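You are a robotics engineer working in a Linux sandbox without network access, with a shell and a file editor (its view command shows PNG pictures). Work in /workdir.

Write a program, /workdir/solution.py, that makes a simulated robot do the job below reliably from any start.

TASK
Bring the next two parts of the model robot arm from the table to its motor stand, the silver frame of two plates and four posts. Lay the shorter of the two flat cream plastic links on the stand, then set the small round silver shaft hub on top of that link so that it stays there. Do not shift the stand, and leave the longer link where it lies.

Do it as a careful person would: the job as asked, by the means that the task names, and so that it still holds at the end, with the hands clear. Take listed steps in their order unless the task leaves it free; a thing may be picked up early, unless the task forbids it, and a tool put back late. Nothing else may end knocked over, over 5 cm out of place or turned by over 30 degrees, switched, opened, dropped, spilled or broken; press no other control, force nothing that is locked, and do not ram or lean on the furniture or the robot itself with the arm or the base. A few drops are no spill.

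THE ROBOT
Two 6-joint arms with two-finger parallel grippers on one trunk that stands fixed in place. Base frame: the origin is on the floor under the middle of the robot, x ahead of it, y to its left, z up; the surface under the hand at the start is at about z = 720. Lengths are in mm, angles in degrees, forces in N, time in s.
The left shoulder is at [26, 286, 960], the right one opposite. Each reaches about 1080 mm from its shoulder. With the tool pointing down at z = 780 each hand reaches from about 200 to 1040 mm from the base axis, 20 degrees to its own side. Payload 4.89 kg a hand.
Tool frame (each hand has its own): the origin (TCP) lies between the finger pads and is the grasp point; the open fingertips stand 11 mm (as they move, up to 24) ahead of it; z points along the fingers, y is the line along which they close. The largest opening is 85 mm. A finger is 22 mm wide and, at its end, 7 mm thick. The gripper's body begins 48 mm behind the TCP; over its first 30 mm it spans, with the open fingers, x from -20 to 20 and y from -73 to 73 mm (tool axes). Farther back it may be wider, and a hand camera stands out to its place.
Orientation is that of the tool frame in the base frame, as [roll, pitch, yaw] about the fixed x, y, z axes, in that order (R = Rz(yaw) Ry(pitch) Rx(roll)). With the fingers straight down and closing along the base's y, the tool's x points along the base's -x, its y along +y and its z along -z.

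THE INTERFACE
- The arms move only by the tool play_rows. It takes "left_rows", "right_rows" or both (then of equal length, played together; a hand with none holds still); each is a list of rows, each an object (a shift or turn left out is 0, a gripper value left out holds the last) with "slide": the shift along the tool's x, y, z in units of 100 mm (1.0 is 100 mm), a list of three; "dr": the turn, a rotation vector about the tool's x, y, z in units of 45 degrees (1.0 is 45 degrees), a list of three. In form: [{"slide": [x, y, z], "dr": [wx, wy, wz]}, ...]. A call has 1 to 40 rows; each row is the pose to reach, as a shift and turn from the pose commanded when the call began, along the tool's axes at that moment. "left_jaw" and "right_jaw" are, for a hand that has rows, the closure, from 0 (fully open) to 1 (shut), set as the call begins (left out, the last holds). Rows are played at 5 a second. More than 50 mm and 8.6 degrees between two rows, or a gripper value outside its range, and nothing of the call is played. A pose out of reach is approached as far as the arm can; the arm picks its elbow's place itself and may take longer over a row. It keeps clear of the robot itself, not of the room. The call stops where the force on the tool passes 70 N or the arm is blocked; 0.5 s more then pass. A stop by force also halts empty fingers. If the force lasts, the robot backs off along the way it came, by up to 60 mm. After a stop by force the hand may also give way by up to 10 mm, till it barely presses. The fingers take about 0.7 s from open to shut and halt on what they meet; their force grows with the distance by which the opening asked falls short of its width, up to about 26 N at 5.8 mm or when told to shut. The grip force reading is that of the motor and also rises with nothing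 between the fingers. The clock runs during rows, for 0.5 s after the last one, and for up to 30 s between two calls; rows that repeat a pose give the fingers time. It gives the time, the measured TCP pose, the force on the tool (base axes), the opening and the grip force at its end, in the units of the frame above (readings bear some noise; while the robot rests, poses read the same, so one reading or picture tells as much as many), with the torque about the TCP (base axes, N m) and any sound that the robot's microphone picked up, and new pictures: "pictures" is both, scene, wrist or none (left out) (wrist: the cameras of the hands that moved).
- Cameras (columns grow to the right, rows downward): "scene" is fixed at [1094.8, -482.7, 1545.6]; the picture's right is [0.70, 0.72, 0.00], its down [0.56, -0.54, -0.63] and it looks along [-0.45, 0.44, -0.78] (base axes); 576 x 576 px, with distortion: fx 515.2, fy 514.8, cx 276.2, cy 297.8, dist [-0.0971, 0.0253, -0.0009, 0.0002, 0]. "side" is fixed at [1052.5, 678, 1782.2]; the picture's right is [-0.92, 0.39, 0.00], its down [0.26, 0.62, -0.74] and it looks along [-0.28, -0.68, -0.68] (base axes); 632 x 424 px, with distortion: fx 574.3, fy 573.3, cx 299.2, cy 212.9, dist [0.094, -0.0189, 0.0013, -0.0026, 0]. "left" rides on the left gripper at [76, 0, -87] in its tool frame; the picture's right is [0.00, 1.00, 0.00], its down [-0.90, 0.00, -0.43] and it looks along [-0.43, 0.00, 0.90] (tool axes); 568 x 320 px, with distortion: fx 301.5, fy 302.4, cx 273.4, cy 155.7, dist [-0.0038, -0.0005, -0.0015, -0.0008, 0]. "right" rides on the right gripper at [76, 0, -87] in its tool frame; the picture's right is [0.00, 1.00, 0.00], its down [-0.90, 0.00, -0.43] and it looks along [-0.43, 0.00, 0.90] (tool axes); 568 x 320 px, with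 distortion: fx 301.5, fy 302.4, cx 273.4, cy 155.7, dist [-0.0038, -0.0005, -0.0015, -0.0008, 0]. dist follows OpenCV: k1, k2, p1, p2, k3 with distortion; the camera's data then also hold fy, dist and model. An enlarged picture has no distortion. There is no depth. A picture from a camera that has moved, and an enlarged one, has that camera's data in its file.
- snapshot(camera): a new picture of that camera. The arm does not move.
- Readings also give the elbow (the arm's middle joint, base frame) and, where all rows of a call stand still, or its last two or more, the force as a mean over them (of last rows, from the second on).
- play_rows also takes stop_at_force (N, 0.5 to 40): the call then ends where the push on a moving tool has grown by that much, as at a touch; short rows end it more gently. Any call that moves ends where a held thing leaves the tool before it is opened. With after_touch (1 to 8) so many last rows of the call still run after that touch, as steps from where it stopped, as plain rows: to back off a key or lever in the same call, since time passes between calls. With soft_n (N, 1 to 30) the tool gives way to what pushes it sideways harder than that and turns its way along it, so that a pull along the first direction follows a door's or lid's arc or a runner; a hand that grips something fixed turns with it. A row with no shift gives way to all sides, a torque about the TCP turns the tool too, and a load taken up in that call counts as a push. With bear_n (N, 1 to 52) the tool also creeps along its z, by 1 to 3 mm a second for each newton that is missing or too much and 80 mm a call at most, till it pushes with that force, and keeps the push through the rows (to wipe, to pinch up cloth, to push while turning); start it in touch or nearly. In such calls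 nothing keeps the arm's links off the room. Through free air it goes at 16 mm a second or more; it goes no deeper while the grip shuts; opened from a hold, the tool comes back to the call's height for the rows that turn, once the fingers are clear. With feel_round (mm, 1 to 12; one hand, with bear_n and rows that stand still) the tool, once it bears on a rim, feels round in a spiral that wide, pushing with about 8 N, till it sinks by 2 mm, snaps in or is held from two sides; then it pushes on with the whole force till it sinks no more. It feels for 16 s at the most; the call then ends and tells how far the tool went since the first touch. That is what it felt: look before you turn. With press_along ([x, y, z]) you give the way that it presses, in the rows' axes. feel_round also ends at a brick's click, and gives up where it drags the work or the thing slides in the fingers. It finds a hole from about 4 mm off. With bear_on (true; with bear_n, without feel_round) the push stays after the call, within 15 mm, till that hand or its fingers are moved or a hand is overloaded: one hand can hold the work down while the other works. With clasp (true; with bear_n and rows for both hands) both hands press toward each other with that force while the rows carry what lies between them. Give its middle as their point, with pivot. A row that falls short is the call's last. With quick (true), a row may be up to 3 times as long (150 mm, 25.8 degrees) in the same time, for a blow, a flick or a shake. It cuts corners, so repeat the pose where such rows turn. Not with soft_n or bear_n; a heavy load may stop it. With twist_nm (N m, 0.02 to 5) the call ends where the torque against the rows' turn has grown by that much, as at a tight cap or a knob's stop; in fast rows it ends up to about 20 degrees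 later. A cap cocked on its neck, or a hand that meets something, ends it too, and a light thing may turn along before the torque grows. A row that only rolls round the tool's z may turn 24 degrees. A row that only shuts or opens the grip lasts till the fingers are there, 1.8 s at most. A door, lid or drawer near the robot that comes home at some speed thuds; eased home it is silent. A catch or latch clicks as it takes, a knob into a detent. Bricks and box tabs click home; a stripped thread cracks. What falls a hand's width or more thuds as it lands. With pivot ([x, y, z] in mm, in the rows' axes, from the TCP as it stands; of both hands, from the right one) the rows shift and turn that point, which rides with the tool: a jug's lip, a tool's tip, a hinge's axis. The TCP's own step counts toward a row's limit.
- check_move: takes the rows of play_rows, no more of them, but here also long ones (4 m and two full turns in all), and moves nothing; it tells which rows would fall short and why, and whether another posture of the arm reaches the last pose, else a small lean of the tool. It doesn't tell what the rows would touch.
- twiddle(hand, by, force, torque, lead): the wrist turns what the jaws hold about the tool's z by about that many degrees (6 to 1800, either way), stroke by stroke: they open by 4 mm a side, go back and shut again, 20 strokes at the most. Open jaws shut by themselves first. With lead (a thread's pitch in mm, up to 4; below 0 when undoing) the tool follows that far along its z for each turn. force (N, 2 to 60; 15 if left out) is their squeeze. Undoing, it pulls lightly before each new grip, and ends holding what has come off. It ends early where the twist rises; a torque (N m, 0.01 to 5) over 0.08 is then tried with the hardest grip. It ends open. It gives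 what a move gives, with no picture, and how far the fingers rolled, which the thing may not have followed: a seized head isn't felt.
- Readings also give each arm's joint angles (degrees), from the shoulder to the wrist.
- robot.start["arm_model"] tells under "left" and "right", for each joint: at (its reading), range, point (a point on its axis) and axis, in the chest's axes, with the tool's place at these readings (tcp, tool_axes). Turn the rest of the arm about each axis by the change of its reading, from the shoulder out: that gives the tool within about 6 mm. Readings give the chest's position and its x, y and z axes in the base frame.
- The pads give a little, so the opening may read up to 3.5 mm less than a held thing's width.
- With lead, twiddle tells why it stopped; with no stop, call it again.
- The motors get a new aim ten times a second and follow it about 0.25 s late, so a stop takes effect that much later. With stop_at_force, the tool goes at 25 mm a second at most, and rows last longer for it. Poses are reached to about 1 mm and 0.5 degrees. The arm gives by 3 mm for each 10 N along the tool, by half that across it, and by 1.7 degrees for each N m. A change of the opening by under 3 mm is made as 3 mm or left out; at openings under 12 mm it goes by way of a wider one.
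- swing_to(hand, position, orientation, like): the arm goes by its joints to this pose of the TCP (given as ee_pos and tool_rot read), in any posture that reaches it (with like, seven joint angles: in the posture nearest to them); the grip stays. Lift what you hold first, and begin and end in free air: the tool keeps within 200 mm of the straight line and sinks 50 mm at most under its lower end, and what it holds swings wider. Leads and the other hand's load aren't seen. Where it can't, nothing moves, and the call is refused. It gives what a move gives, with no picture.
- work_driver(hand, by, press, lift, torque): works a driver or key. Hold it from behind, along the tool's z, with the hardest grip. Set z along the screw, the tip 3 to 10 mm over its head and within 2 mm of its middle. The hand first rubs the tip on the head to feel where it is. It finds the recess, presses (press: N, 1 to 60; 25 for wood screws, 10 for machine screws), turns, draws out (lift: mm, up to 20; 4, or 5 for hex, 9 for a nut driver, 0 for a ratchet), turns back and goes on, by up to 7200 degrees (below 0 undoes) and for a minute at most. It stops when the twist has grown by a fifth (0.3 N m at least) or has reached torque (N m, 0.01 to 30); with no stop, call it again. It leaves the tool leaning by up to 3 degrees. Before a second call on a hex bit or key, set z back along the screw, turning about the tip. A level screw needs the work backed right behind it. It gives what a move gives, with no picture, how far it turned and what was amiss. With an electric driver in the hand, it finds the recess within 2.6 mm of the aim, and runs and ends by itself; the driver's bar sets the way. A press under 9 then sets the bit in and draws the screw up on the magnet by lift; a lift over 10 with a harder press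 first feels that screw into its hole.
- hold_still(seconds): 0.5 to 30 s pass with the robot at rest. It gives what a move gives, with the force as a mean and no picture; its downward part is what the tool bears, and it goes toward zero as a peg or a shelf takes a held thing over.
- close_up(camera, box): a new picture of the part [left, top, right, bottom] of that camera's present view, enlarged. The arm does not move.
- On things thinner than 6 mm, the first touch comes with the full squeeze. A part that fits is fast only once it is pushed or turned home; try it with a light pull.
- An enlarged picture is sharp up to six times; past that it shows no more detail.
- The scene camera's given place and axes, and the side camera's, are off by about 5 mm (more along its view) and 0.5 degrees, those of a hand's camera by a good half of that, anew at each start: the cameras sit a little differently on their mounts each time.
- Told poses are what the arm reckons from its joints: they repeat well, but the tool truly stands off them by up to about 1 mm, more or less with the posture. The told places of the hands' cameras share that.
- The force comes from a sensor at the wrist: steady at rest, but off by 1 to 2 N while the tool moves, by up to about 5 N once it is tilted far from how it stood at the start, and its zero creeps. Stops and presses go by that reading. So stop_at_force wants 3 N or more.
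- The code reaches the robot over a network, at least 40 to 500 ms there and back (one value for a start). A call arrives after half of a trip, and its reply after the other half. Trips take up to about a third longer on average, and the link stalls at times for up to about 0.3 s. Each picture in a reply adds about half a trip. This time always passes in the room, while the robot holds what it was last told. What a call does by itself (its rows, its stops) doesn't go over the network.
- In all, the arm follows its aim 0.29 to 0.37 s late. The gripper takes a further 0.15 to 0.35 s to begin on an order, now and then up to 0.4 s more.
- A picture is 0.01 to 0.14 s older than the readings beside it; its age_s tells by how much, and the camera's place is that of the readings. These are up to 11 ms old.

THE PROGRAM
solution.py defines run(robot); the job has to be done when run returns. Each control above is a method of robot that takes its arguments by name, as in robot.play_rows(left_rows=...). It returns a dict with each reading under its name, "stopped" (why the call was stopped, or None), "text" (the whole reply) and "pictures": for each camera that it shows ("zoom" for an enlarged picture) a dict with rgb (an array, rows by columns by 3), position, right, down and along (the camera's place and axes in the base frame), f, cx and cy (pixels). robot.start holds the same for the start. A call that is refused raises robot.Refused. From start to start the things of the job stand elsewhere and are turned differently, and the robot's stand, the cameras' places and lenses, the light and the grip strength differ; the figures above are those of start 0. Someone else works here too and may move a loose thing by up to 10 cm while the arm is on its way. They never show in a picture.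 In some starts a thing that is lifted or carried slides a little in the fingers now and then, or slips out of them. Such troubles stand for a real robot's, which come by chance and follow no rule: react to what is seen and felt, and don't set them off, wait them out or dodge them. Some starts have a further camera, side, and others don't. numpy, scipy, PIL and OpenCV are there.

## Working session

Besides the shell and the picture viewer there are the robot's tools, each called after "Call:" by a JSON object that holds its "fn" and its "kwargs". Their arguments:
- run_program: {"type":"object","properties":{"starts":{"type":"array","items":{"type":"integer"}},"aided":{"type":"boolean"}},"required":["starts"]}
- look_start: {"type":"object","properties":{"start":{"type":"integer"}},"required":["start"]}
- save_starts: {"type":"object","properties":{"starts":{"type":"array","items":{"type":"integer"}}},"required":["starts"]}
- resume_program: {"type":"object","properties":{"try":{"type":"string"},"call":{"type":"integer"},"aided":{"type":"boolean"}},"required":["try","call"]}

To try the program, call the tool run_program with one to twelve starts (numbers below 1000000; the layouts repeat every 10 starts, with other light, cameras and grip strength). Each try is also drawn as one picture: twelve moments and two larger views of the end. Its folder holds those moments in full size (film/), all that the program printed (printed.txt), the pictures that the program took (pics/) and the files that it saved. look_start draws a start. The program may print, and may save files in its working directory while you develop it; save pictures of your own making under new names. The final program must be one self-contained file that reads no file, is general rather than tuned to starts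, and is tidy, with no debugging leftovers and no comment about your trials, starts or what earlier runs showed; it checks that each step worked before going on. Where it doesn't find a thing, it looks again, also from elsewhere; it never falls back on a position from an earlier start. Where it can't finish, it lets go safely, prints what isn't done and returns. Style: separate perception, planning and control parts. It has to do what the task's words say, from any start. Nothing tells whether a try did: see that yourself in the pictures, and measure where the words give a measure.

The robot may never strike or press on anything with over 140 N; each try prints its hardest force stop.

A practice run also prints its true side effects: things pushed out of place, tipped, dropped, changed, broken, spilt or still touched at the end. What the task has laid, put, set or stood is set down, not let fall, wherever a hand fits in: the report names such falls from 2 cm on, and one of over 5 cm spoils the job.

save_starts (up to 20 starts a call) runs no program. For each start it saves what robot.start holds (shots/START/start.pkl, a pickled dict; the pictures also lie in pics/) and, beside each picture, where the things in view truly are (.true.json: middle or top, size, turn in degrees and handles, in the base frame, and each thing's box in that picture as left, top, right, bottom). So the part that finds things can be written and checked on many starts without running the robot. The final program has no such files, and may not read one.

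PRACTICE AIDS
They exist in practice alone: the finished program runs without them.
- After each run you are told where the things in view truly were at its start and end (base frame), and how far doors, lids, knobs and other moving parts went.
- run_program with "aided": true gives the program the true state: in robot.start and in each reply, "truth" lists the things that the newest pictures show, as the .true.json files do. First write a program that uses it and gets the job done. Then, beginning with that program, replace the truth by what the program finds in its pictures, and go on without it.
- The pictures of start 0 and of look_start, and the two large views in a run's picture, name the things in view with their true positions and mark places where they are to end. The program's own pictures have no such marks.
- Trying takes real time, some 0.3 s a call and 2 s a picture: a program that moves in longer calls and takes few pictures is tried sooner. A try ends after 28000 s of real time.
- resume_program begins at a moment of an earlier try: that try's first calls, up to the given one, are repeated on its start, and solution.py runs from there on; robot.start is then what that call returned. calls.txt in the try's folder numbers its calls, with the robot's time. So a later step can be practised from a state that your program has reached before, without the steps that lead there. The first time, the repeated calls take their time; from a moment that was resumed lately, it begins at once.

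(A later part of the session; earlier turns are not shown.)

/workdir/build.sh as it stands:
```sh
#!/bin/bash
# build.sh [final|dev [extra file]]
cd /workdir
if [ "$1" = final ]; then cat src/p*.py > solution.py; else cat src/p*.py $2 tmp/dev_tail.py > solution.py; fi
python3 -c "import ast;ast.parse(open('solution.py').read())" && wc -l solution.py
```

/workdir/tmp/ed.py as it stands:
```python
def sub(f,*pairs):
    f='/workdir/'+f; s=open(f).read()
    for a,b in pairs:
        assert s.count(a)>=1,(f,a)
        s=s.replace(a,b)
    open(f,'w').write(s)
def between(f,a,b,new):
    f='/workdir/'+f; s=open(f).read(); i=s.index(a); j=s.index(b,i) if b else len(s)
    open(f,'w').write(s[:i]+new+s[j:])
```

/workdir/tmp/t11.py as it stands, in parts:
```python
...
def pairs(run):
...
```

```bash
cd /workdir && python3 - <<'EOF'
s=open('tmp/ed.py').read()
s=s.replace("    f='/workdir/'+f; s=open(f).read()\n    for a,b in pairs:","    f='/workdir/'+f; s=open(f).read()\n    if isinstance(pairs[0],str): pairs=[pairs]\n    for a,b in pairs:")
open('tmp/ed.py','w').write(s)
EOF
python3 tmp/e1.py; cat src/p1_perception.py
```

```text
# ---------------------------------------------------------------- perception: pictures

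class View:
    """One picture with its camera. The hand's own fingers are masked out."""

    def __init__(self, picture, tool=None, opening=85.0):
        self.rgb = np.asarray(picture["rgb"], np.float32)
        self.position = np.asarray(picture["position"], float)
        self.axes = np.array([picture["right"], picture["down"], picture["along"]], float).T
        self.focal = np.array([picture["f"], picture.get("fy", picture["f"])], float)
        self.centre = np.array([picture["cx"], picture["cy"]], float)
        self.distortion = picture.get("dist")
        self.clear = np.ones(self.rgb.shape[:2], np.uint8)
        self._fields = {}
        if tool is not None:
            for box in finger_boxes(opening):
                self.hide(tool(box))

    def hide(self, corners):
        self.clear = self.clear.copy()
        hull = cv2.convexHull(np.clip(self.project(corners), -3000, 3000).round().astype(np.int32))
        cv2.fillConvexPoly(self.clear, hull, 0)
        cv2.polylines(self.clear, [hull], True, 0, 5)

    def project(self, points):
        local = (points - self.position) @ self.axes
        xy = local[..., :2] / np.maximum(local[..., 2:], 1.0)
        if self.distortion is not None:
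            k1, k2, p1, p2, _ = self.distortion
            x, y = xy[..., 0], xy[..., 1]
            r2 = np.minimum(x * x + y * y, 2.0)
            gain = 1 + r2 * (k1 + k2 * r2) + 2 * (p1 * y + p2 * x) * (r2 < 2.0)
            xy = np.stack([x * gain + p2 * r2, y * gain + p1 * r2], -1)
        return xy * self.focal + self.centre

    def pixels_per_mm(self, point):
        return self.focal[0] / max((point - self.position) @ self.axes[:, 2], 1.0)

    def sample(self, image, pixels):
        grid = pixels.reshape(-1, pixels.shape[-2], 2).astype(np.float32)
        values = cv2.remap(image, grid, None, cv2.INTER_LINEAR)
        return values.reshape(pixels.shape[:-1] + image.shape[2:])

    def colours(self, points):
        return self.sample(self.rgb, self.project(points))

    def sees(self, points):
        return self.sample(self.clear, self.project(points)) > 0

    def field(self, blur):
        if blur not in self._fields:
            self._fields[blur] = edge_field(self.rgb, blur)
        return self._fields[blur]


def edge_field(rgb, blur):
    """Each pixel's edge direction as a doubled-angle vector; its length tends to 1 on a clear edge."""
    r, g, b = cv2.split(np.log(cv2.GaussianBlur(rgb, (0, 0), blur) + 30))
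    cos2 = sin2 = 0
    for channel in ((r + g + b) / 3, r - g, (r + g) / 2 - b):
        gx, gy = cv2.Scharr(channel, -1, 1, 0) / 32, cv2.Scharr(channel, -1, 0, 1) / 32
        cos2, sin2 = cos2 + gx * gx - gy * gy, sin2 + 2 * gx * gy
    strength = np.sqrt(np.hypot(cos2, sin2)) + 1e-6
    knee = 0.035 / np.hypot(blur, 1.0)
    gain = 1 / (strength * (strength + knee))
    return np.dstack([cos2 * gain, sin2 * gain]).astype(np.float32)


def changes(before, after):
    """How surely (0 to 1) each pixel shows something new, against an earlier picture from about the same place."""
    marks = at_height(after.position, TABLE_Z) + 100 * heading(np.arange(0, 360, 90))
    warp = cv2.getPerspectiveTransform(*(view.project(marks).astype(np.float32) for view in (before, after)))
    old, old_clear = (cv2.warpPerspective(image, warp, after.clear.shape[::-1]) for image in (before.rgb, before.clear))
    old, new = (np.log(cv2.GaussianBlur(rgb, (0, 0), 0.8) + 30) for rgb in (old, after.rgb))
    new -= np.median(new - old, axis=(0, 1))
    excess = np.maximum(new - cv2.dilate(old, None), cv2.erode(old, None) - new).max(2)
    near_edges = cv2.dilate(np.linalg.norm(after.field(1.0), axis=2), None, iterations=3) > 0.5
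    return np.clip(excess / 0.1 - 0.3, 0, 1).astype(np.float32) * near_edges * cv2.erode(old_clear, None, iterations=2)


def edge_points(views, places, highest):
    """Points on the edges that views of one orientation show, each at the height where most views agree on it."""
    heights, found = np.arange(-8.0, highest + 8, 4.0), []
    for view in views:
        edges = view.sample(view.field(0.7), view.project(places)) * view.sees(places)[..., None]
        strong = np.linalg.norm(edges, axis=2) > 0.6
        if not strong.any():
            continue
        shares = heights / (view.position[2] - TABLE_Z)
        rays = places[strong][:, None] + (view.position - places[strong])[:, None] * shares[:, None]
        total, count = np.zeros(rays.shape[:2]), 1.0
        for other in views:
            if 0 < level_distance(other.position, view.position) < 330:
                pixels = other.project(rays)
                clear = other.sample(other.clear, pixels)
                total += clear * np.einsum("nhk,nk->nh", other.sample(other.field(0.7), pixels), unit(edges[strong]))
                count = count + clear
        best = np.argmax(total / count, axis=1)
        sure = (np.max(total / count, axis=1) > 0.4) & (best > 0) & (best < len(heights) - 1)
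        found.append(rays[sure, best[sure]])
    return np.vstack(found)


class Level:
    """A grid on the level plane at height z, to lay pictures flat on: columns run along x, rows along y."""

    def __init__(self, area, z, step):
        self.step = step
        xs, ys = np.meshgrid(*(np.arange(low, high, step) for low, high in zip(*area)))
        self.places = np.dstack([xs, ys, np.full_like(xs, z)]).astype(np.float32)

    def point(self, cell):
        return self.places[cell[1], cell[0]].astype(float)

    def flatten(self, view, image):
        """An image of this view on the grid, and where the view sees the grid."""
        pixels = view.project(self.places)
        smooth = 0.5 * self.step * view.pixels_per_mm(at_height(view.position, self.places[0, 0, 2]))
        clear = cv2.erode(view.sample(view.clear, pixels), None, iterations=2)
        return view.sample(cv2.GaussianBlur(image, (0, 0), np.clip(smooth, 0.3, 10)), pixels), clear

    def edges(self, views):
        """The views' mean edge field, in which edges that lie off the plane fade, and how many see each cell."""
        total = count = 0
        for view in views:
            rgb, clear = self.flatten(view, view.rgb)
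            total, count = total + edge_field(rgb, 0.8) * clear[..., None], count + clear
        return total / np.maximum(count, 1)[..., None], count


def around(point, reach):
    return point[:2] - reach, point[:2] + reach


def peaks(score, count, spacing, floor):
    """Cells (column, row) of the highest maxima that lie well apart."""
    score, found = score.copy(), []
    for _ in range(count):
        _, top, _, cell = cv2.minMaxLoc(score)
        if top < floor:
            break
        found.append(cell)
        cv2.circle(score, cell, int(spacing), -1.0, -1)
    return found


# ---------------------------------------------------------------- perception: shapes

# Whether an edge shows when none, one or both of its two faces are turned to the camera.
RIDGE, LIMB = (0, 1, 1), (0, 1, 0)


class Shape:
    """Sample points on a thing's edges, each with its direction and the normals of its two faces."""

    def __init__(self, middle, size):
        self.middle, self.size = np.array(middle, float), size
        self.samples = np.zeros((5, 0, 3))

    @property
    def points(self):
        return self.samples[0]

    def add(self, *columns):
        self.samples = np.hstack([self.samples, np.array(np.broadcast_arrays(*columns))])

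    def arc(self, centre, radius, face, count, span=(0, 360), shelter=0.0):
        """The edge between a level face and a round wall; shelter (degrees) hides it from behind."""
        out = heading(span[0] + (span[1] - span[0]) * (np.arange(count) + 0.5) / count)
        wall = out * np.cos(np.radians(shelter)) + face * np.sin(np.radians(shelter))
        self.add(np.add(centre, radius * out), np.cross(UP, out), face, wall, RIDGE)

    def hole(self, centre, radius, face, count):
        self.arc(centre, radius, face, count, shelter=90.0)

    def line(self, start, end, face_a, face_b, count, kind=RIDGE):
        along = np.subtract(end, start)
        self.add(start + np.outer((np.arange(count) + 0.5) / count, along), unit(along), face_a, face_b, kind)

    def quarters(self):
        """The shape's two ends and two sides, as shapes of their own."""
        low, high = self.points[:, :2].min(0), self.points[:, :2].max(0)
        x, y = ((self.points[:, :2] - (low + high) / 2) / (high - low)).T
        sectors = np.round(np.arctan2(y, x) / (np.pi / 2)).astype(int) % 4
        for sector in range(4):
            quarter = Shape(self.middle, self.size)
            quarter.samples = self.samples[:, sectors == sector]
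            yield quarter

    def showing(self, eyes):
        """Which samples show from each of some places in the shape's frame."""
        points, _, faces_a, faces_b, kinds = self.samples
        facing = sum((eyes @ faces.T > np.sum(faces * points, 1)).astype(int) for faces in (faces_a, faces_b))
        return kinds[np.arange(len(points)), facing]

    def lowest(self, pose):
        return float(pose(self.points)[:, 2].min())

    def resting(self, middle, axes, floor):
        """The pose with these axes that lies on the floor under the given middle."""
        pose = Pose(middle - axes @ self.middle, axes)
        return pose.shifted((floor - self.lowest(pose)) * UP)


def link_shape():
    shape = Shape([LINK_BALANCE_X, 0, LINK_THICKNESS], 50.0)
    flank = np.degrees(np.arccos((BIG_RADIUS - END_RADIUS) / (END_X - BOSS_X)))
    for z, face in ((LINK_THICKNESS, UP), (0.0, -UP)):
        big, small = np.array([BOSS_X, 0, z]), np.array([END_X, 0, z])
        shape.arc(big, BIG_RADIUS, face, 16, span=(flank, 360 - flank))
        shape.arc(small, END_RADIUS, face, 14, span=(-flank, flank))
        shape.hole(small, 2.8, face, 10)
        for out in heading(np.array([flank, -flank])):
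            shape.line(big + BIG_RADIUS * out, small + END_RADIUS * out, face, out, 14)
    shape.arc([BOSS_X, 0, LINK_HEIGHT], BOSS_RADIUS, UP, 24, shelter=45.0)
    for z, face in ((LINK_HEIGHT, UP), (0.0, -UP)):
        shape.hole([BOSS_X, 0, z], 2.8, face, 10)
        for offset in (-10, 10):
            shape.hole([BOSS_X + offset, 0, z], 1.5, face, 4)
    return shape


def hub_shape():
    shape = Shape([0, 0, HUB_HEIGHT / 2], FLANGE_RADIUS)
    shape.arc([0, 0, 0], FLANGE_RADIUS, -UP, 24)
    shape.arc([0, 0, FLANGE_HEIGHT], FLANGE_RADIUS, UP, 24)
    shape.arc([0, 0, HUB_HEIGHT], COLLAR_RADIUS, UP, 16, shelter=50.0)
    shape.hole([0, 0, HUB_HEIGHT], BORE_RADIUS, UP, 12)
    shape.hole([0, 0, 0], BORE_RADIUS, -UP, 12)
    for angle in np.arange(0.0, 360.0, 15.0):
        out, faces = heading(angle), heading(angle + np.array([-7.5, 7.5]))
        shape.line(FLANGE_RADIUS * out, FLANGE_RADIUS * out + FLANGE_HEIGHT * UP, *faces, 6, LIMB)
        shape.line(COLLAR_RADIUS * out + FLANGE_HEIGHT * UP, COLLAR_RADIUS * out + HUB_HEIGHT * UP, *faces, 3, LIMB)
    return shape


def stand_shape():
    shape = Shape([0, 0, 0], 90.0)
    signs = np.array([[1, 1], [-1, 1], [-1, -1], [1, -1]])
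    corners = np.c_[signs * PLATE_HALF, np.zeros(4)]
    for start, end, count in zip(corners, np.roll(corners, -1, 0), (26, 14, 26, 14)):
        shape.line(start, end, UP, UP, count)
    for screw in np.c_[signs * SCREW_AT, np.zeros(4)]:
        shape.hole(screw, 4.3, UP, 12)
    return shape


def pads_shape(opening):
    """The edges of the finger pads that the hand's camera sees, in the tool frame."""
    shape, tip = Shape([0, 0, 0], 20.0), finger_reach(opening) - 1.4
    for side in (-1, 1):
        rubber, inner, outer = side * (opening / 2 + np.array([0.0, 1.8, 7.3]))
        for start, end, count in (([10.5, inner, tip], [10.5, inner, tip - 36], 12),
                                  ([10.5, outer, tip], [10.5, outer, tip - 36], 12),
                                  ([10.5, inner, tip], [10.5, outer, tip], 6),
                                  ([10.5, inner, tip - 36], [10.5, outer, tip - 36], 6),
                                  ([7, rubber, tip], [-7, rubber, tip], 8),
                                  ([-10.5, rubber, tip - 4], [-10.5, rubber, tip - 25], 12)):
            shape.line(start, end, X, X, count)
    return shape


# ---------------------------------------------------------------- perception: fitting

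def edge_matches(shape, origins, axes, views, blur_mm=0.3):
    """For each of many poses: the summed match (-1 to 1 each) of the shape's samples with picture edges,
    how many samples are seen, and how many would be if nothing hid them."""
    points, tangents = shape.samples[:2]
    total = showing = seen = 1e-6
    for view in views:
        shows = shape.showing(np.einsum("ni,nij->nj", view.position - origins, axes))
        used = shows.any(0) | (np.arange(len(points)) == 0)
        placed = points[used] @ axes.transpose(0, 2, 1) + origins[:, None]
        pixels = view.project(placed)
        along = unit(view.project(placed + tangents[used] @ axes.transpose(0, 2, 1)) - pixels)
        blur = float(np.clip(np.round(2 * blur_mm * view.pixels_per_mm(origins[0])) / 2, 0.7, 8))
        field = view.sample(view.field(blur), pixels)
        match = (field[..., 0] * (along[..., 1] ** 2 - along[..., 0] ** 2)
                 - field[..., 1] * 2 * along[..., 0] * along[..., 1])
        weight = shows[:, used] * view.sample(view.clear, pixels)
        total, seen, showing = total + (match * weight).sum(1), seen + weight.sum(1), showing + shows.sum(1)
    return total, seen, showing


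def mean_match(total, seen, showing):
    return total / np.maximum(seen, 0.4 * showing)


def support(shape, pose, views):
    """How well the shape's edges lie on picture edges, from -1 to 1."""
    return float(mean_match(*edge_matches(shape, pose.p[None], pose.R[None], views))[0])


def weakest_support(shape, pose, views):
    """The support of the shape's worst quarter: look-alikes, such as the longer link, fail on one."""
    return min(support(quarter, pose, views) for quarter in shape.quarters())


def evidence(shape, pose, views):
    """A score for telling poses apart: each edge that is found adds to it, each missing one takes from it."""
    total, seen, _ = edge_matches(shape, pose.p[None], pose.R[None], views)
    return float(total[0] - 0.3 * seen[0])


def stray_edges(shape, pose, view):
    """The mean strength of picture edges within the shape's outline where the shape has none."""
    pixels, plain = view.project(pose(shape.points)).round().astype(np.int32), np.zeros_like(view.clear)
    cv2.fillConvexPoly(plain, cv2.convexHull(pixels), 1)
    for pixel in pixels[shape.showing(pose.inverse()(view.position[None]))[0] > 0]:
        cv2.circle(plain, pixel.tolist(), round(1.8 * view.pixels_per_mm(pose.p)), 0, -1)
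    return cv2.mean(np.linalg.norm(view.field(1.5), axis=2), plain * view.clear)[0]


def fit(shape, pose, views, shift, turn=0.0, rise=0.0, rock=0.0, rounds=12):
    """The best supported pose near the given one, by a narrowing random search.

    shift and rise are the level and upright spreads of the search, turn and rock those of its turns
    about the vertical and about level axes.
    """
    random = np.random.default_rng(0)
    spread = np.array([shift, shift, rise, rock, rock, turn], float)
    count = 40 * np.count_nonzero(spread)
    mean, cloud, middle = np.zeros(6), np.diag(spread), pose(shape.middle)
    for k in range(rounds):
        steps = mean + random.standard_normal((count, len(cloud))) @ cloud
        steps[0] = mean
        axes = Rotation.from_rotvec(steps[:, 3:], degrees=True).as_matrix() @ pose.R
        origins = middle + steps[:, :3] - axes @ shape.middle
        blur_mm = min(shift / 3, shape.size / 12) if k < rounds // 3 else 0.3
        order = np.argsort(-mean_match(*edge_matches(shape, origins, axes, views, blur_mm)))
        elite = steps[order[:count // 8]]
        mean = elite[:len(elite) // 2].mean(0)
        cloud = np.vstack([(elite - mean) / np.sqrt(len(elite)), np.diag(spread) * 0.4 * 0.7 ** k])
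    return Pose(origins[order[0]], axes[order[0]])


def outline_matches(shape, face_z, level, views, yaws, count):
    """Upright poses at which the edges of the shape's face at face_z match those on a level, best first."""
    on_face = (np.abs(shape.points[:, 2] - face_z) < 0.01) & (shape.samples[2, :, 2] > 0.5)
    points, tangents = shape.points[on_face] / level.step, shape.samples[1, on_face]
    field, seen = level.edges(views)
    field *= (seen / (seen + 0.5))[..., None]
    rows, columns = seen.shape
    margin = int(np.abs(points).max() * 1.5) + 2
    cos2, sin2 = (np.pad(cv2.GaussianBlur(part, (0, 0), 0.6), margin) for part in cv2.split(field))
    best, best_yaw = np.full((rows, columns), -1.0, np.float32), np.zeros((rows, columns))
    for yaw in yaws:
        score = np.zeros((rows, columns), np.float32)
        cells = (points @ turned(yaw).T).round().astype(int) + margin
        for (u, v, _), (tx, ty, _) in zip(cells, tangents @ turned(yaw).T):
            window = np.s_[v:v + rows, u:u + columns]
            cv2.scaleAdd(cos2[window], (ty * ty - tx * tx) / len(cells), score, score)
            cv2.scaleAdd(sin2[window], -2 * tx * ty / len(cells), score, score)
        best_yaw[score > best] = yaw
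        best = np.maximum(best, score)
    return [Pose(level.point(cell) - face_z * UP, turned(best_yaw[cell[::-1]]))
            for cell in peaks(best, count, 0.8 * shape.size / level.step, 0.05)]


def changed_places(earlier, later, area, size, count):
    """Points at which two rounds of the same views agree that something of about this size has come or gone."""
    differences = [changes(before, after) for before, after in zip(earlier, later)]
    levels, scores = [Level(area, z, 4.0) for z in np.arange(TABLE_Z + 8, PLATE_Z + 30, 8)], []
    for level in levels:
        flat, clear = np.array([level.flatten(*pair) for pair in zip(later, differences)]).swapaxes(0, 1)
        agreed = ((flat * clear).sum(0) / np.maximum(clear.sum(0), 2)) ** 2
        scores.append(cv2.GaussianBlur(agreed, (0, 0), (3 + size / 4) / level.step))
    best = np.argmax(scores, axis=0)
    return [levels[best[cell[::-1]]].point(cell) for cell in peaks(np.max(scores, axis=0), count, 4 + size / 4, 0.03)]


def camera_shift(view, tool, opening):
    """How far the hand's camera truly sits from its told place, in tool axes, as the finger pads show."""
    pads = pads_shape(opening)
    seen = fit(pads, tool, [view], 3.0, rise=3.0)
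    return tool.R.T @ (tool.p - seen.p) if support(pads, seen, [view]) > 0.45 else None
```

```bash
cd /workdir && ./build.sh dev
```

```text
1447 solution.py
```

Call:
{"fn": "run_program", "kwargs": {"starts": [40,41,42,43,44,45,46,47,48,49], "aided": true}}

```text
start 40: the program ran to its end; ended at 179 s after 88 calls; force stops 0; side effects: none; picture: runs/012_start40/film.png
truly, at the start (base frame, mm): short link middle [653.0, -132.0, 728.0], turned -164.0 degrees; motor stand middle [997.0, -146.0, 799.0], turned -98.0 degrees; shaft hub middle [622.0, 30.0, 726.0], turned 55.0 degrees; power supply plug middle [775.0, 98.0, 757.0], turned -90.0 degrees; long link middle [600.0, -421.0, 728.0], turned -90.0 degrees; left outlet box switch middle [776.0, 162.0, 750.0], turned to 10.0 degrees (shut -10.0, open 10.0); power supply cord middle [749.0, 53.0, 735.0]; printed wheel middle [772.0, -252.0, 760.0], turned to 0.0 degrees (shut 0.0, open 360.0); test probe middle [754.0, -360.0, 726.0], turned -90.0 degrees; motor test rig middle [772.0, -180.0, 751.0], turned -90.0 degrees; speed knob middle [759.0, -118.0, 752.0], turned to 0.0 degrees (shut 0.0, open 270.0)
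truly, at the end (base frame, mm): short link middle [999.0, -142.0, 887.0], turned 65.0 degrees; motor stand middle [997.0, -146.0, 799.0], turned -98.0 degrees; shaft hub middle [985.0, -171.0, 902.0], turned 56.0 degrees; printed wheel middle [772.0, -252.0, 760.0], turned to 0.0 degrees (shut 0.0, open 360.0); speed knob middle [759.0, -118.0, 752.0], turned to 0.0 degrees (shut 0.0, open 270.0); long link middle [600.0, -421.0, 728.0], turned -90.0 degrees; motor test rig middle [772.0, -180.0, 751.0], turned -90.0 degrees; direction switch middle [789.0, -125.0, 756.0], turned to -0.0 degrees (shut -25.0, open 25.0); test probe middle [754.0, -360.0, 726.0], turned -90.0 degrees; USB plug middle [848.0, -198.0, 752.0], turned -96.0 degrees; wire connector middle [980.0, -230.0, 881.0], turned -102.0 degrees; black meter lead middle [840.0, -160.0, 732.0]
truly, parts that move: left outlet box switch turns from -10 (shut) to 10 (open) degrees: 10 at the start, 10 to 10 on the way, 10 at the end; printed wheel turns from 0 (shut) to 360 (open) degrees: 0 at the start, 0 to 0 on the way, 0 at the end; speed knob turns from 0 (shut) to 270 (open) degrees: 0 at the start, 0 to 0 on the way, 0 at the end; meter dial turns from 0 (shut) to 270 (open) degrees: 0 at the start, 0 to 0 on the way, 0 at the end; space bar slides from 0 (shut) to 2 (open) mm: -0 at the start, -0 to -0 on the way, -0 at the end; direction switch turns from -25 (shut) to 25 (open) degrees: -0 at the start, -0 to -0 on the way, -0 at the end; test button slides from 0 (shut) to 2 (open) mm: -0 at the start, -0 to -0 on the way, -0 at the end; voltage trimmer turns from 0 (shut) to 240 (open) degrees: 120 at the start, 120 to 120 on the way, 120 at the end
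Done: the short link lies on the stand and the shaft hub stands on it.

start 41: the program ran to its end; ended at 163 s after 84 calls; force stops 0; side effects: none; picture: runs/012_start41/film.png
truly, at the start (base frame, mm): short link middle [552.0, 68.0, 728.0], turned -61.0 degrees; motor stand middle [997.0, -46.0, 799.0], turned -98.0 degrees; shaft hub middle [515.0, -59.0, 726.0], turned 30.0 degrees; long link middle [600.0, -321.0, 728.0], turned -90.0 degrees; power supply plug middle [775.0, 198.0, 757.0], turned -90.0 degrees; left outlet box switch middle [776.0, 262.0, 750.0], turned to 10.0 degrees (shut -10.0, open 10.0); power supply cord middle [749.0, 153.0, 735.0]; printed wheel middle [772.0, -152.0, 760.0], turned to 0.0 degrees (shut 0.0, open 360.0); test probe middle [754.0, -260.0, 726.0], turned -90.0 degrees; motor return lead middle [798.0, 84.0, 726.0]; motor test rig middle [772.0, -80.0, 751.0], turned -90.0 degrees; speed knob middle [759.0, -18.0, 752.0], turned to 0.0 degrees (shut 0.0, open 270.0); motor lead middle [827.0, 71.0, 726.0]
truly, at the end (base frame, mm): short link middle [995.0, -50.0, 887.0], turned -120.0 degrees; motor stand middle [997.0, -46.0, 799.0], turned -98.0 degrees; shaft hub middle [1012.0, -21.0, 902.0], turned -20.0 degrees; long link middle [600.0, -321.0, 728.0], turned -90.0 degrees; printed wheel middle [772.0, -152.0, 760.0], turned to 0.0 degrees (shut 0.0, open 360.0); test probe middle [754.0, -260.0, 726.0], turned -90.0 degrees; motor test rig middle [772.0, -80.0, 751.0], turned -90.0 degrees; speed knob middle [759.0, -18.0, 752.0], turned to 0.0 degrees (shut 0.0, open 270.0); USB cable middle [862.0, -229.0, 735.0]
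truly, parts that move: left outlet box switch turns from -10 (shut) to 10 (open) degrees: 10 at the start, 10 to 10 on the way, 10 at the end; printed wheel turns from 0 (shut) to 360 (open) degrees: 0 at the start, 0 to 0 on the way, 0 at the end; speed knob turns from 0 (shut) to 270 (open) degrees: 0 at the start, 0 to 0 on the way, 0 at the end; space bar slides from 0 (shut) to 2 (open) mm: -0 at the start, -0 to -0 on the way, -0 at the end; meter dial turns from 0 (shut) to 270 (open) degrees: 0 at the start, 0 to 0 on the way, 0 at the end; direction switch turns from -25 (shut) to 25 (open) degrees: -0 at the start, -0 to -0 on the way, -0 at the end; test button slides from 0 (shut) to 2 (open) mm: -0 at the start, -0 to -0 on the way, -0 at the end; voltage trimmer turns from 0 (shut) to 240 (open) degrees: 120 at the start, 120 to 120 on the way, 120 at the end
Done: the short link lies on the stand and the shaft hub stands on it.

start 42: the program ran to its end; ended at 317 s after 205 calls; force stops 0; side effects: none; picture: runs/012_start42/film.png
truly, at the start (base frame, mm): short link middle [533.0, -6.0, 728.0], turned 67.0 degrees; motor stand middle [997.0, -96.0, 799.0], turned -98.0 degrees; shaft hub middle [646.0, 2.0, 726.0], turned -69.0 degrees; long link middle [600.0, -371.0, 728.0], turned -90.0 degrees; power supply plug middle [775.0, 148.0, 757.0], turned -90.0 degrees; left outlet box switch middle [776.0, 212.0, 750.0], turned to 10.0 degrees (shut -10.0, open 10.0); test probe middle [754.0, -310.0, 726.0], turned -90.0 degrees; printed wheel middle [772.0, -202.0, 760.0], turned to 0.0 degrees (shut 0.0, open 360.0); power supply cord middle [749.0, 103.0, 735.0]; USB cable middle [862.0, -279.0, 735.0]; motor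 test rig middle [772.0, -130.0, 751.0], turned -90.0 degrees; red meter lead middle [840.0, -465.0, 726.0]; USB plug middle [848.0, -148.0, 752.0], turned -96.0 degrees; wire connector middle [980.0, -180.0, 881.0], turned -102.0 degrees; motor return lead middle [798.0, 34.0, 726.0]; speed knob middle [759.0, -68.0, 752.0], turned to 0.0 degrees (shut 0.0, open 270.0)
truly, at the end (base frame, mm): short link middle [999.0, -91.0, 887.0], turned 65.0 degrees; motor stand middle [997.0, -96.0, 799.0], turned -98.0 degrees; shaft hub middle [985.0, -121.0, 902.0], turned -60.0 degrees; printed wheel middle [772.0, -202.0, 760.0], turned to 0.0 degrees (shut 0.0, open 360.0); long link middle [600.0, -371.0, 728.0], turned -90.0 degrees; test probe middle [754.0, -310.0, 726.0], turned -90.0 degrees; motor test rig middle [772.0, -130.0, 751.0], turned -90.0 degrees; speed knob middle [759.0, -68.0, 752.0], turned to 0.0 degrees (shut 0.0, open 270.0); direction switch middle [789.0, -75.0, 756.0], turned to -0.0 degrees (shut -25.0, open 25.0); USB plug middle [848.0, -148.0, 752.0], turned -96.0 degrees; wire connector middle [980.0, -180.0, 881.0], turned -102.0 degrees; USB cable middle [862.0, -279.0, 735.0]
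truly, parts that move: left outlet box switch turns from -10 (shut) to 10 (open) degrees: 10 at the start, 10 to 10 on the way, 10 at the end; printed wheel turns from 0 (shut) to 360 (open) degrees: 0 at the start, 0 to 0 on the way, 0 at the end; speed knob turns from 0 (shut) to 270 (open) degrees: 0 at the start, 0 to 0 on the way, 0 at the end; direction switch turns from -25 (shut) to 25 (open) degrees: -0 at the start, -0 to -0 on the way, -0 at the end; meter dial turns from 0 (shut) to 270 (open) degrees: 0 at the start, 0 to 0 on the way, 0 at the end; space bar slides from 0 (shut) to 2 (open) mm: -0 at the start, -0 to -0 on the way, -0 at the end; test button slides from 0 (shut) to 2 (open) mm: -0 at the start, -0 to -0 on the way, -0 at the end; voltage trimmer turns from 0 (shut) to 240 (open) degrees: 120 at the start, 120 to 120 on the way, 120 at the end
Trying again: the part slipped out of the fingers.
Trying again: the part slipped out of the fingers.
Trying again: nothing bears the short link.
Done: the short link lies on the stand and the shaft hub stands on it.

start 43: the program ran to its end; ended at 143 s after 76 calls; force stops 0; side effects: none; picture: runs/012_start43/film.png
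truly, at the start (base frame, mm): short link middle [457.0, -64.0, 728.0], turned 107.0 degrees; motor stand middle [947.0, -146.0, 799.0], turned -98.0 degrees; shaft hub middle [459.0, 134.0, 726.0], turned 92.0 degrees; printed wheel middle [722.0, -252.0, 760.0], turned to 0.0 degrees (shut 0.0, open 360.0); speed knob middle [709.0, -118.0, 752.0], turned to 0.0 degrees (shut 0.0, open 270.0); power supply plug middle [725.0, 98.0, 757.0], turned -90.0 degrees; left outlet box switch middle [726.0, 162.0, 750.0], turned to 10.0 degrees (shut -10.0, open 10.0); motor test rig middle [722.0, -180.0, 751.0], turned -90.0 degrees; direction switch middle [739.0, -125.0, 756.0], turned to -0.0 degrees (shut -25.0, open 25.0); power supply cord middle [699.0, 53.0, 735.0]; long link middle [550.0, -421.0, 728.0], turned -90.0 degrees; USB plug middle [798.0, -197.0, 752.0], turned -96.0 degrees; test probe middle [704.0, -360.0, 726.0], turned -90.0 degrees; black meter lead middle [790.0, -160.0, 732.0]; motor return lead middle [748.0, -16.0, 726.0]; test button middle [808.0, -102.0, 735.0], slid to -0.0 (shut 0.0, open 2.0)
truly, at the end (base frame, mm): short link middle [948.0, -142.0, 887.0], turned 70.0 degrees; motor stand middle [947.0, -146.0, 799.0], turned -98.0 degrees; shaft hub middle [936.0, -172.0, 902.0], turned 33.0 degrees; printed wheel middle [722.0, -252.0, 760.0], turned to 0.0 degrees (shut 0.0, open 360.0); speed knob middle [709.0, -118.0, 752.0], turned to 0.0 degrees (shut 0.0, open 270.0); motor test rig middle [722.0, -180.0, 751.0], turned -90.0 degrees; direction switch middle [739.0, -125.0, 756.0], turned to -0.0 degrees (shut -25.0, open 25.0); wire connector middle [930.0, -230.0, 881.0], turned -102.0 degrees; USB plug middle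 [798.0, -197.0, 752.0], turned -96.0 degrees; test probe middle [704.0, -360.0, 726.0], turned -90.0 degrees; long link middle [550.0, -421.0, 728.0], turned -90.0 degrees; black meter lead middle [790.0, -160.0, 732.0]; USB cable middle [812.0, -329.0, 735.0]; link wire middle [818.0, -139.0, 731.0], turned -96.0 degrees; link wire middle [823.0, -144.0, 731.0], turned -96.0 degrees; link wire middle [827.0, -149.0, 731.0], turned -96.0 degrees
truly, parts that move: printed wheel turns from 0 (shut) to 360 (open) degrees: 0 at the start, 0 to 0 on the way, 0 at the end; speed knob turns from 0 (shut) to 270 (open) degrees: 0 at the start, 0 to 0 on the way, 0 at the end; left outlet box switch turns from -10 (shut) to 10 (open) degrees: 10 at the start, 10 to 10 on the way, 10 at the end; direction switch turns from -25 (shut) to 25 (open) degrees: -0 at the start, -0 to -0 on the way, -0 at the end; test button slides from 0 (shut) to 2 (open) mm: -0 at the start, -0 to -0 on the way, -0 at the end; meter dial turns from 0 (shut) to 270 (open) degrees: 0 at the start, 0 to 0 on the way, 0 at the end; space bar slides from 0 (shut) to 2 (open) mm: -0 at the start, -0 to -0 on the way, -0 at the end; voltage trimmer turns from 0 (shut) to 240 (open) degrees: 120 at the start, 120 to 120 on the way, 120 at the end
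Done: the short link lies on the stand and the shaft hub stands on it.

start 44: the program ran to its end; ended at 139 s after 80 calls; force stops 0; side effects: none; picture: runs/012_start44/film.png
truly, at the start (base frame, mm): short link middle [573.0, -263.0, 728.0], turned 141.0 degrees; motor stand middle [997.0, -146.0, 799.0], turned -98.0 degrees; shaft hub middle [619.0, -167.0, 726.0], turned 2.0 degrees; power supply plug middle [775.0, 98.0, 757.0], turned -90.0 degrees; long link middle [600.0, -421.0, 728.0], turned -90.0 degrees; left outlet box switch middle [776.0, 162.0, 750.0], turned to 10.0 degrees (shut -10.0, open 10.0); power supply cord middle [749.0, 53.0, 735.0]; motor return lead middle [798.0, -16.0, 726.0]
truly, at the end (base frame, mm): short link middle [999.0, -141.0, 887.0], turned 65.0 degrees; motor stand middle [997.0, -146.0, 799.0], turned -98.0 degrees; shaft hub middle [986.0, -172.0, 902.0], turned 2.0 degrees; printed wheel middle [772.0, -252.0, 760.0], turned to 0.0 degrees (shut 0.0, open 360.0); speed knob middle [759.0, -118.0, 752.0], turned to 0.0 degrees (shut 0.0, open 270.0); motor test rig middle [772.0, -180.0, 751.0], turned -90.0 degrees; long link middle [600.0, -421.0, 728.0], turned -90.0 degrees; direction switch middle [789.0, -125.0, 756.0], turned to -0.0 degrees (shut -25.0, open 25.0); test probe middle [754.0, -360.0, 726.0], turned -90.0 degrees; USB plug middle [848.0, -198.0, 752.0], turned -96.0 degrees; wire connector middle [980.0, -230.0, 881.0], turned -102.0 degrees; black meter lead middle [840.0, -160.0, 732.0]
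truly, parts that move: left outlet box switch turns from -10 (shut) to 10 (open) degrees: 10 at the start, 10 to 10 on the way, 10 at the end; printed wheel turns from 0 (shut) to 360 (open) degrees: 0 at the start, 0 to 0 on the way, 0 at the end; meter dial turns from 0 (shut) to 270 (open) degrees: 0 at the start, 0 to 0 on the way, 0 at the end; space bar slides from 0 (shut) to 2 (open) mm: -0 at the start, -0 to -0 on the way, -0 at the end; speed knob turns from 0 (shut) to 270 (open) degrees: 0 at the start, 0 to 0 on the way, 0 at the end; direction switch turns from -25 (shut) to 25 (open) degrees: -0 at the start, -0 to -0 on the way, -0 at the end; test button slides from 0 (shut) to 2 (open) mm: -0 at the start, -0 to -0 on the way, -0 at the end; voltage trimmer turns from 0 (shut) to 240 (open) degrees: 120 at the start, 120 to 120 on the way, 120 at the end
Done: the short link lies on the stand and the shaft hub stands on it.

start 45: the program ran to its end; ended at 130 s after 76 calls; force stops 0; side effects: none; picture: runs/012_start45/film.png
truly, at the start (base frame, mm): short link middle [601.0, -144.0, 728.0], turned -127.0 degrees; motor stand middle [1047.0, -146.0, 799.0], turned -98.0 degrees; shaft hub middle [707.0, -13.0, 726.0], turned -149.0 degrees; long link middle [650.0, -421.0, 728.0], turned -90.0 degrees; power supply plug middle [825.0, 98.0, 757.0], turned -90.0 degrees; left outlet box switch middle [826.0, 162.0, 750.0], turned to 10.0 degrees (shut -10.0, open 10.0); power supply cord middle [799.0, 53.0, 735.0]
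truly, at the end (base frame, mm): short link middle [1044.0, -150.0, 887.0], turned -124.0 degrees; motor stand middle [1047.0, -146.0, 799.0], turned -98.0 degrees; shaft hub middle [1062.0, -122.0, 902.0], turned -155.0 degrees; printed wheel middle [822.0, -252.0, 760.0], turned to 0.0 degrees (shut 0.0, open 360.0); long link middle [650.0, -421.0, 728.0], turned -90.0 degrees; speed knob middle [809.0, -118.0, 752.0], turned to 0.0 degrees (shut 0.0, open 270.0); motor test rig middle [822.0, -180.0, 751.0], turned -90.0 degrees; direction switch middle [839.0, -125.0, 756.0], turned to -0.0 degrees (shut -25.0, open 25.0); test probe middle [804.0, -360.0, 726.0], turned -90.0 degrees
truly, parts that move: left outlet box switch turns from -10 (shut) to 10 (open) degrees: 10 at the start, 10 to 10 on the way, 10 at the end; printed wheel turns from 0 (shut) to 360 (open) degrees: 0 at the start, 0 to 0 on the way, 0 at the end; meter dial turns from 0 (shut) to 270 (open) degrees: 0 at the start, 0 to 0 on the way, 0 at the end; direction switch turns from -25 (shut) to 25 (open) degrees: -0 at the start, -0 to -0 on the way, -0 at the end; speed knob turns from 0 (shut) to 270 (open) degrees: 0 at the start, 0 to 0 on the way, 0 at the end; test button slides from 0 (shut) to 2 (open) mm: -0 at the start, -0 to -0 on the way, -0 at the end; voltage trimmer turns from 0 (shut) to 240 (open) degrees: 120 at the start, 120 to 120 on the way, 120 at the end; tweezers leg turns from 0 (shut) to 4 (open) degrees: -0 at the start, -0 to -0 on the way, -0 at the end
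Done: the short link lies on the stand and the shaft hub stands on it.

start 46: the program ran to its end; ended at 192 s after 117 calls; force stops 0; side effects: none; picture: runs/012_start46/film.png
truly, at the start (base frame, mm): short link middle [629.0, -202.0, 728.0], turned -58.0 degrees; motor stand middle [997.0, -96.0, 799.0], turned -98.0 degrees; shaft hub middle [562.0, 63.0, 726.0], turned -109.0 degrees; long link middle [600.0, -371.0, 728.0], turned -90.0 degrees; power supply plug middle [775.0, 148.0, 757.0], turned -90.0 degrees; left outlet box switch middle [776.0, 212.0, 750.0], turned to 10.0 degrees (shut -10.0, open 10.0); power supply cord middle [749.0, 103.0, 735.0]; test probe middle [754.0, -310.0, 726.0], turned -90.0 degrees; printed wheel middle [772.0, -202.0, 760.0], turned to 0.0 degrees (shut 0.0, open 360.0); motor return lead middle [798.0, 34.0, 726.0]; red meter lead middle [840.0, -465.0, 726.0]; speed knob middle [759.0, -68.0, 752.0], turned to 0.0 degrees (shut 0.0, open 270.0); motor lead middle [827.0, 21.0, 726.0]
truly, at the end (base frame, mm): short link middle [994.0, -99.0, 887.0], turned -125.0 degrees; motor stand middle [997.0, -96.0, 799.0], turned -98.0 degrees; shaft hub middle [1013.0, -72.0, 902.0], turned -130.0 degrees; printed wheel middle [772.0, -202.0, 760.0], turned to -0.1 degrees (shut 0.0, open 360.0); long link middle [600.0, -371.0, 728.0], turned -90.0 degrees; test probe middle [754.0, -310.0, 726.0], turned -90.0 degrees; motor test rig middle [772.0, -130.0, 751.0], turned -90.0 degrees; speed knob middle [759.0, -68.0, 752.0], turned to 0.0 degrees (shut 0.0, open 270.0); direction switch middle [789.0, -75.0, 756.0], turned to -0.0 degrees (shut -25.0, open 25.0); USB plug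 middle [848.0, -148.0, 752.0], turned -96.0 degrees; wire connector middle [980.0, -180.0, 881.0], turned -102.0 degrees; USB cable middle [862.0, -279.0, 735.0]
truly, parts that move: left outlet box switch turns from -10 (shut) to 10 (open) degrees: 10 at the start, 10 to 10 on the way, 10 at the end; printed wheel turns from 0 (shut) to 360 (open) degrees: 0 at the start, -0.1 to 0 on the way, -0.1 at the end; speed knob turns from 0 (shut) to 270 (open) degrees: 0 at the start, 0 to 0 on the way, 0 at the end; meter dial turns from 0 (shut) to 270 (open) degrees: 0 at the start, 0 to 0 on the way, 0 at the end; space bar slides from 0 (shut) to 2 (open) mm: -0 at the start, -0 to -0 on the way, -0 at the end; direction switch turns from -25 (shut) to 25 (open) degrees: -0 at the start, -0 to -0 on the way, -0 at the end; test button slides from 0 (shut) to 2 (open) mm: -0 at the start, -0 to -0 on the way, -0 at the end; voltage trimmer turns from 0 (shut) to 240 (open) degrees: 120 at the start, 120 to 120 on the way, 120 at the end
Trying again: the part slipped out of the fingers.
Done: the short link lies on the stand and the shaft hub stands on it.

start 47: the program ran to its end; ended at 122 s after 76 calls; force stops 0; side effects: none; picture: runs/012_start47/film.png
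truly, at the start (base frame, mm): short link middle [603.0, -87.0, 728.0], turned 63.0 degrees; motor stand middle [997.0, -146.0, 799.0], turned -98.0 degrees; shaft hub middle [652.0, 26.0, 726.0], turned -79.0 degrees; printed wheel middle [772.0, -252.0, 760.0], turned to 0.0 degrees (shut 0.0, open 360.0); left outlet box switch middle [776.0, 162.0, 750.0], turned to 10.0 degrees (shut -10.0, open 10.0); test probe middle [754.0, -360.0, 726.0], turned -90.0 degrees; long link middle [600.0, -421.0, 728.0], turned -90.0 degrees; power supply plug middle [775.0, 98.0, 757.0], turned -90.0 degrees; motor test rig middle [772.0, -180.0, 751.0], turned -90.0 degrees; speed knob middle [759.0, -118.0, 752.0], turned to 0.0 degrees (shut 0.0, open 270.0); direction switch middle [789.0, -125.0, 756.0], turned to -0.0 degrees (shut -25.0, open 25.0); USB plug middle [848.0, -198.0, 752.0], turned -96.0 degrees; wire connector middle [980.0, -230.0, 881.0], turned -102.0 degrees; USB cable middle [862.0, -329.0, 735.0]; power supply cord middle [749.0, 53.0, 735.0]; black meter lead middle [840.0, -160.0, 732.0]
truly, at the end (base frame, mm): short link middle [998.0, -142.0, 887.0], turned 65.0 degrees; motor stand middle [997.0, -146.0, 799.0], turned -98.0 degrees; shaft hub middle [985.0, -172.0, 902.0], turned -79.0 degrees; printed wheel middle [772.0, -252.0, 760.0], turned to 0.0 degrees (shut 0.0, open 360.0); speed knob middle [759.0, -118.0, 752.0], turned to 0.0 degrees (shut 0.0, open 270.0); motor test rig middle [772.0, -180.0, 751.0], turned -90.0 degrees; long link middle [600.0, -421.0, 728.0], turned -90.0 degrees; direction switch middle [789.0, -125.0, 756.0], turned to -0.0 degrees (shut -25.0, open 25.0); test probe middle [754.0, -360.0, 726.0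], turned -90.0 degrees; USB plug middle [848.0, -198.0, 752.0], turned -96.0 degrees; wire connector middle [980.0, -230.0, 881.0], turned -102.0 degrees; black meter lead middle [840.0, -160.0, 732.0]
truly, parts that move: printed wheel turns from 0 (shut) to 360 (open) degrees: 0 at the start, 0 to 0 on the way, 0 at the end; left outlet box switch turns from -10 (shut) to 10 (open) degrees: 10 at the start, 10 to 10 on the way, 10 at the end; speed knob turns from 0 (shut) to 270 (open) degrees: 0 at the start, 0 to 0 on the way, 0 at the end; direction switch turns from -25 (shut) to 25 (open) degrees: -0 at the start, -0 to -0 on the way, -0 at the end; meter dial turns from 0 (shut) to 270 (open) degrees: 0 at the start, 0 to 0 on the way, 0 at the end; space bar slides from 0 (shut) to 2 (open) mm: -0 at the start, -0 to -0 on the way, -0 at the end; test button slides from 0 (shut) to 2 (open) mm: -0 at the start, -0 to -0 on the way, -0 at the end; voltage trimmer turns from 0 (shut) to 240 (open) degrees: 120 at the start, 120 to 120 on the way, 120 at the end
Done: the short link lies on the stand and the shaft hub stands on it.

start 48: the program ran to its end; ended at 122 s after 76 calls; force stops 0; side effects: none; picture: runs/012_start48/film.png
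truly, at the start (base frame, mm): short link middle [624.0, -209.0, 728.0], turned 52.0 degrees; motor stand middle [997.0, -146.0, 799.0], turned -98.0 degrees; shaft hub middle [517.0, -12.0, 726.0], turned 30.0 degrees; long link middle [600.0, -421.0, 728.0], turned -90.0 degrees; power supply plug middle [775.0, 98.0, 757.0], turned -90.0 degrees; power supply cord middle [749.0, 53.0, 735.0]; left outlet box switch middle [776.0, 162.0, 750.0], turned to 10.0 degrees (shut -10.0, open 10.0); printed wheel middle [772.0, -252.0, 760.0], turned to 0.0 degrees (shut 0.0, open 360.0); test probe middle [754.0, -360.0, 726.0], turned -90.0 degrees; motor return lead middle [798.0, -16.0, 726.0]; speed knob middle [759.0, -118.0, 752.0], turned to 0.0 degrees (shut 0.0, open 270.0); motor test rig middle [772.0, -180.0, 751.0], turned -90.0 degrees
truly, at the end (base frame, mm): short link middle [1000.0, -141.0, 887.0], turned 65.0 degrees; motor stand middle [997.0, -146.0, 799.0], turned -98.0 degrees; shaft hub middle [987.0, -171.0, 902.0], turned 31.0 degrees; printed wheel middle [772.0, -252.0, 760.0], turned to 0.0 degrees (shut 0.0, open 360.0); speed knob middle [759.0, -118.0, 752.0], turned to 0.0 degrees (shut 0.0, open 270.0); long link middle [600.0, -421.0, 728.0], turned -90.0 degrees; motor test rig middle [772.0, -180.0, 751.0], turned -90.0 degrees; direction switch middle [789.0, -125.0, 756.0], turned to -0.0 degrees (shut -25.0, open 25.0); test probe middle [754.0, -360.0, 726.0], turned -90.0 degrees; USB plug middle [848.0, -197.0, 752.0], turned -96.0 degrees; wire connector middle [980.0, -230.0, 881.0], turned -102.0 degrees; black meter lead middle [840.0, -160.0, 732.0]
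truly, parts that move: left outlet box switch turns from -10 (shut) to 10 (open) degrees: 10 at the start, 10 to 10 on the way, 10 at the end; printed wheel turns from 0 (shut) to 360 (open) degrees: 0 at the start, 0 to 0 on the way, 0 at the end; speed knob turns from 0 (shut) to 270 (open) degrees: 0 at the start, 0 to 0 on the way, 0 at the end; meter dial turns from 0 (shut) to 270 (open) degrees: 0 at the start, 0 to 0 on the way, 0 at the end; space bar slides from 0 (shut) to 2 (open) mm: -0 at the start, -0 to -0 on the way, -0 at the end; direction switch turns from -25 (shut) to 25 (open) degrees: -0 at the start, -0 to -0 on the way, -0 at the end; test button slides from 0 (shut) to 2 (open) mm: -0 at the start, -0 to -0 on the way, -0 at the end; voltage trimmer turns from 0 (shut) to 240 (open) degrees: 120 at the start, 120 to 120 on the way, 120 at the end
Done: the short link lies on the stand and the shaft hub stands on it.

start 49: the program ran to its end; ended at 186 s after 113 calls; force stops 0; side effects: none; picture: runs/012_start49/film.png
truly, at the start (base frame, mm): short link middle [572.0, -133.0, 728.0], turned 103.0 degrees; motor stand middle [997.0, -96.0, 799.0], turned -98.0 degrees; shaft hub middle [654.0, 129.0, 726.0], turned 23.0 degrees; printed wheel middle [772.0, -202.0, 760.0], turned to 0.0 degrees (shut 0.0, open 360.0); test probe middle [754.0, -310.0, 726.0], turned -90.0 degrees; wire connector middle [980.0, -180.0, 881.0], turned -102.0 degrees; long link middle [600.0, -371.0, 728.0], turned -90.0 degrees; USB cable middle [862.0, -279.0, 735.0]; motor test rig middle [772.0, -130.0, 751.0], turned -90.0 degrees; USB plug middle [848.0, -148.0, 752.0], turned -96.0 degrees; direction switch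 middle [789.0, -75.0, 756.0], turned to -0.0 degrees (shut -25.0, open 25.0); speed knob middle [759.0, -68.0, 752.0], turned to 0.0 degrees (shut 0.0, open 270.0); meter dial middle [940.0, -296.0, 755.0], turned to 0.0 degrees (shut 0.0, open 270.0); black meter lead middle [840.0, -110.0, 732.0]; power supply plug middle [775.0, 148.0, 757.0], turned -90.0 degrees; red supply wire middle [975.0, -221.0, 770.0]
truly, at the end (base frame, mm): short link middle [1000.0, -92.0, 887.0], turned 60.0 degrees; motor stand middle [997.0, -96.0, 799.0], turned -98.0 degrees; shaft hub middle [982.0, -121.0, 902.0], turned -105.0 degrees; printed wheel middle [772.0, -202.0, 760.0], turned to 0.0 degrees (shut 0.0, open 360.0); long link middle [600.0, -371.0, 728.0], turned -90.0 degrees; test probe middle [754.0, -310.0, 726.0], turned -90.0 degrees; motor test rig middle [772.0, -130.0, 751.0], turned -90.0 degrees; speed knob middle [759.0, -68.0, 752.0], turned to 0.0 degrees (shut 0.0, open 270.0); direction switch middle [789.0, -75.0, 756.0], turned to -0.0 degrees (shut -25.0, open 25.0); USB plug middle [848.0, -148.0, 752.0], turned -96.0 degrees; wire connector middle [980.0, -180.0, 881.0], turned -102.0 degrees; USB cable middle [862.0, -279.0, 735.0]
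truly, parts that move: printed wheel turns from 0 (shut) to 360 (open) degrees: 0 at the start, 0 to 0 on the way, 0 at the end; direction switch turns from -25 (shut) to 25 (open) degrees: -0 at the start, -0 to -0 on the way, -0 at the end; speed knob turns from 0 (shut) to 270 (open) degrees: 0 at the start, 0 to 0 on the way, 0 at the end; meter dial turns from 0 (shut) to 270 (open) degrees: 0 at the start, 0 to 0 on the way, 0 at the end; space bar slides from 0 (shut) to 2 (open) mm: -0 at the start, -0 to -0 on the way, -0 at the end; test button slides from 0 (shut) to 2 (open) mm: -0 at the start, -0 to -0 on the way, -0 at the end; left outlet box switch turns from -10 (shut) to 10 (open) degrees: 10 at the start, 10 to 10 on the way, 10 at the end; voltage trimmer turns from 0 (shut) to 240 (open) degrees: 120 at the start, 120 to 120 on the way, 120 at the end
Trying again: the part slipped out of the fingers.
Done: the short link lies on the stand and the shaft hub stands on it.
```

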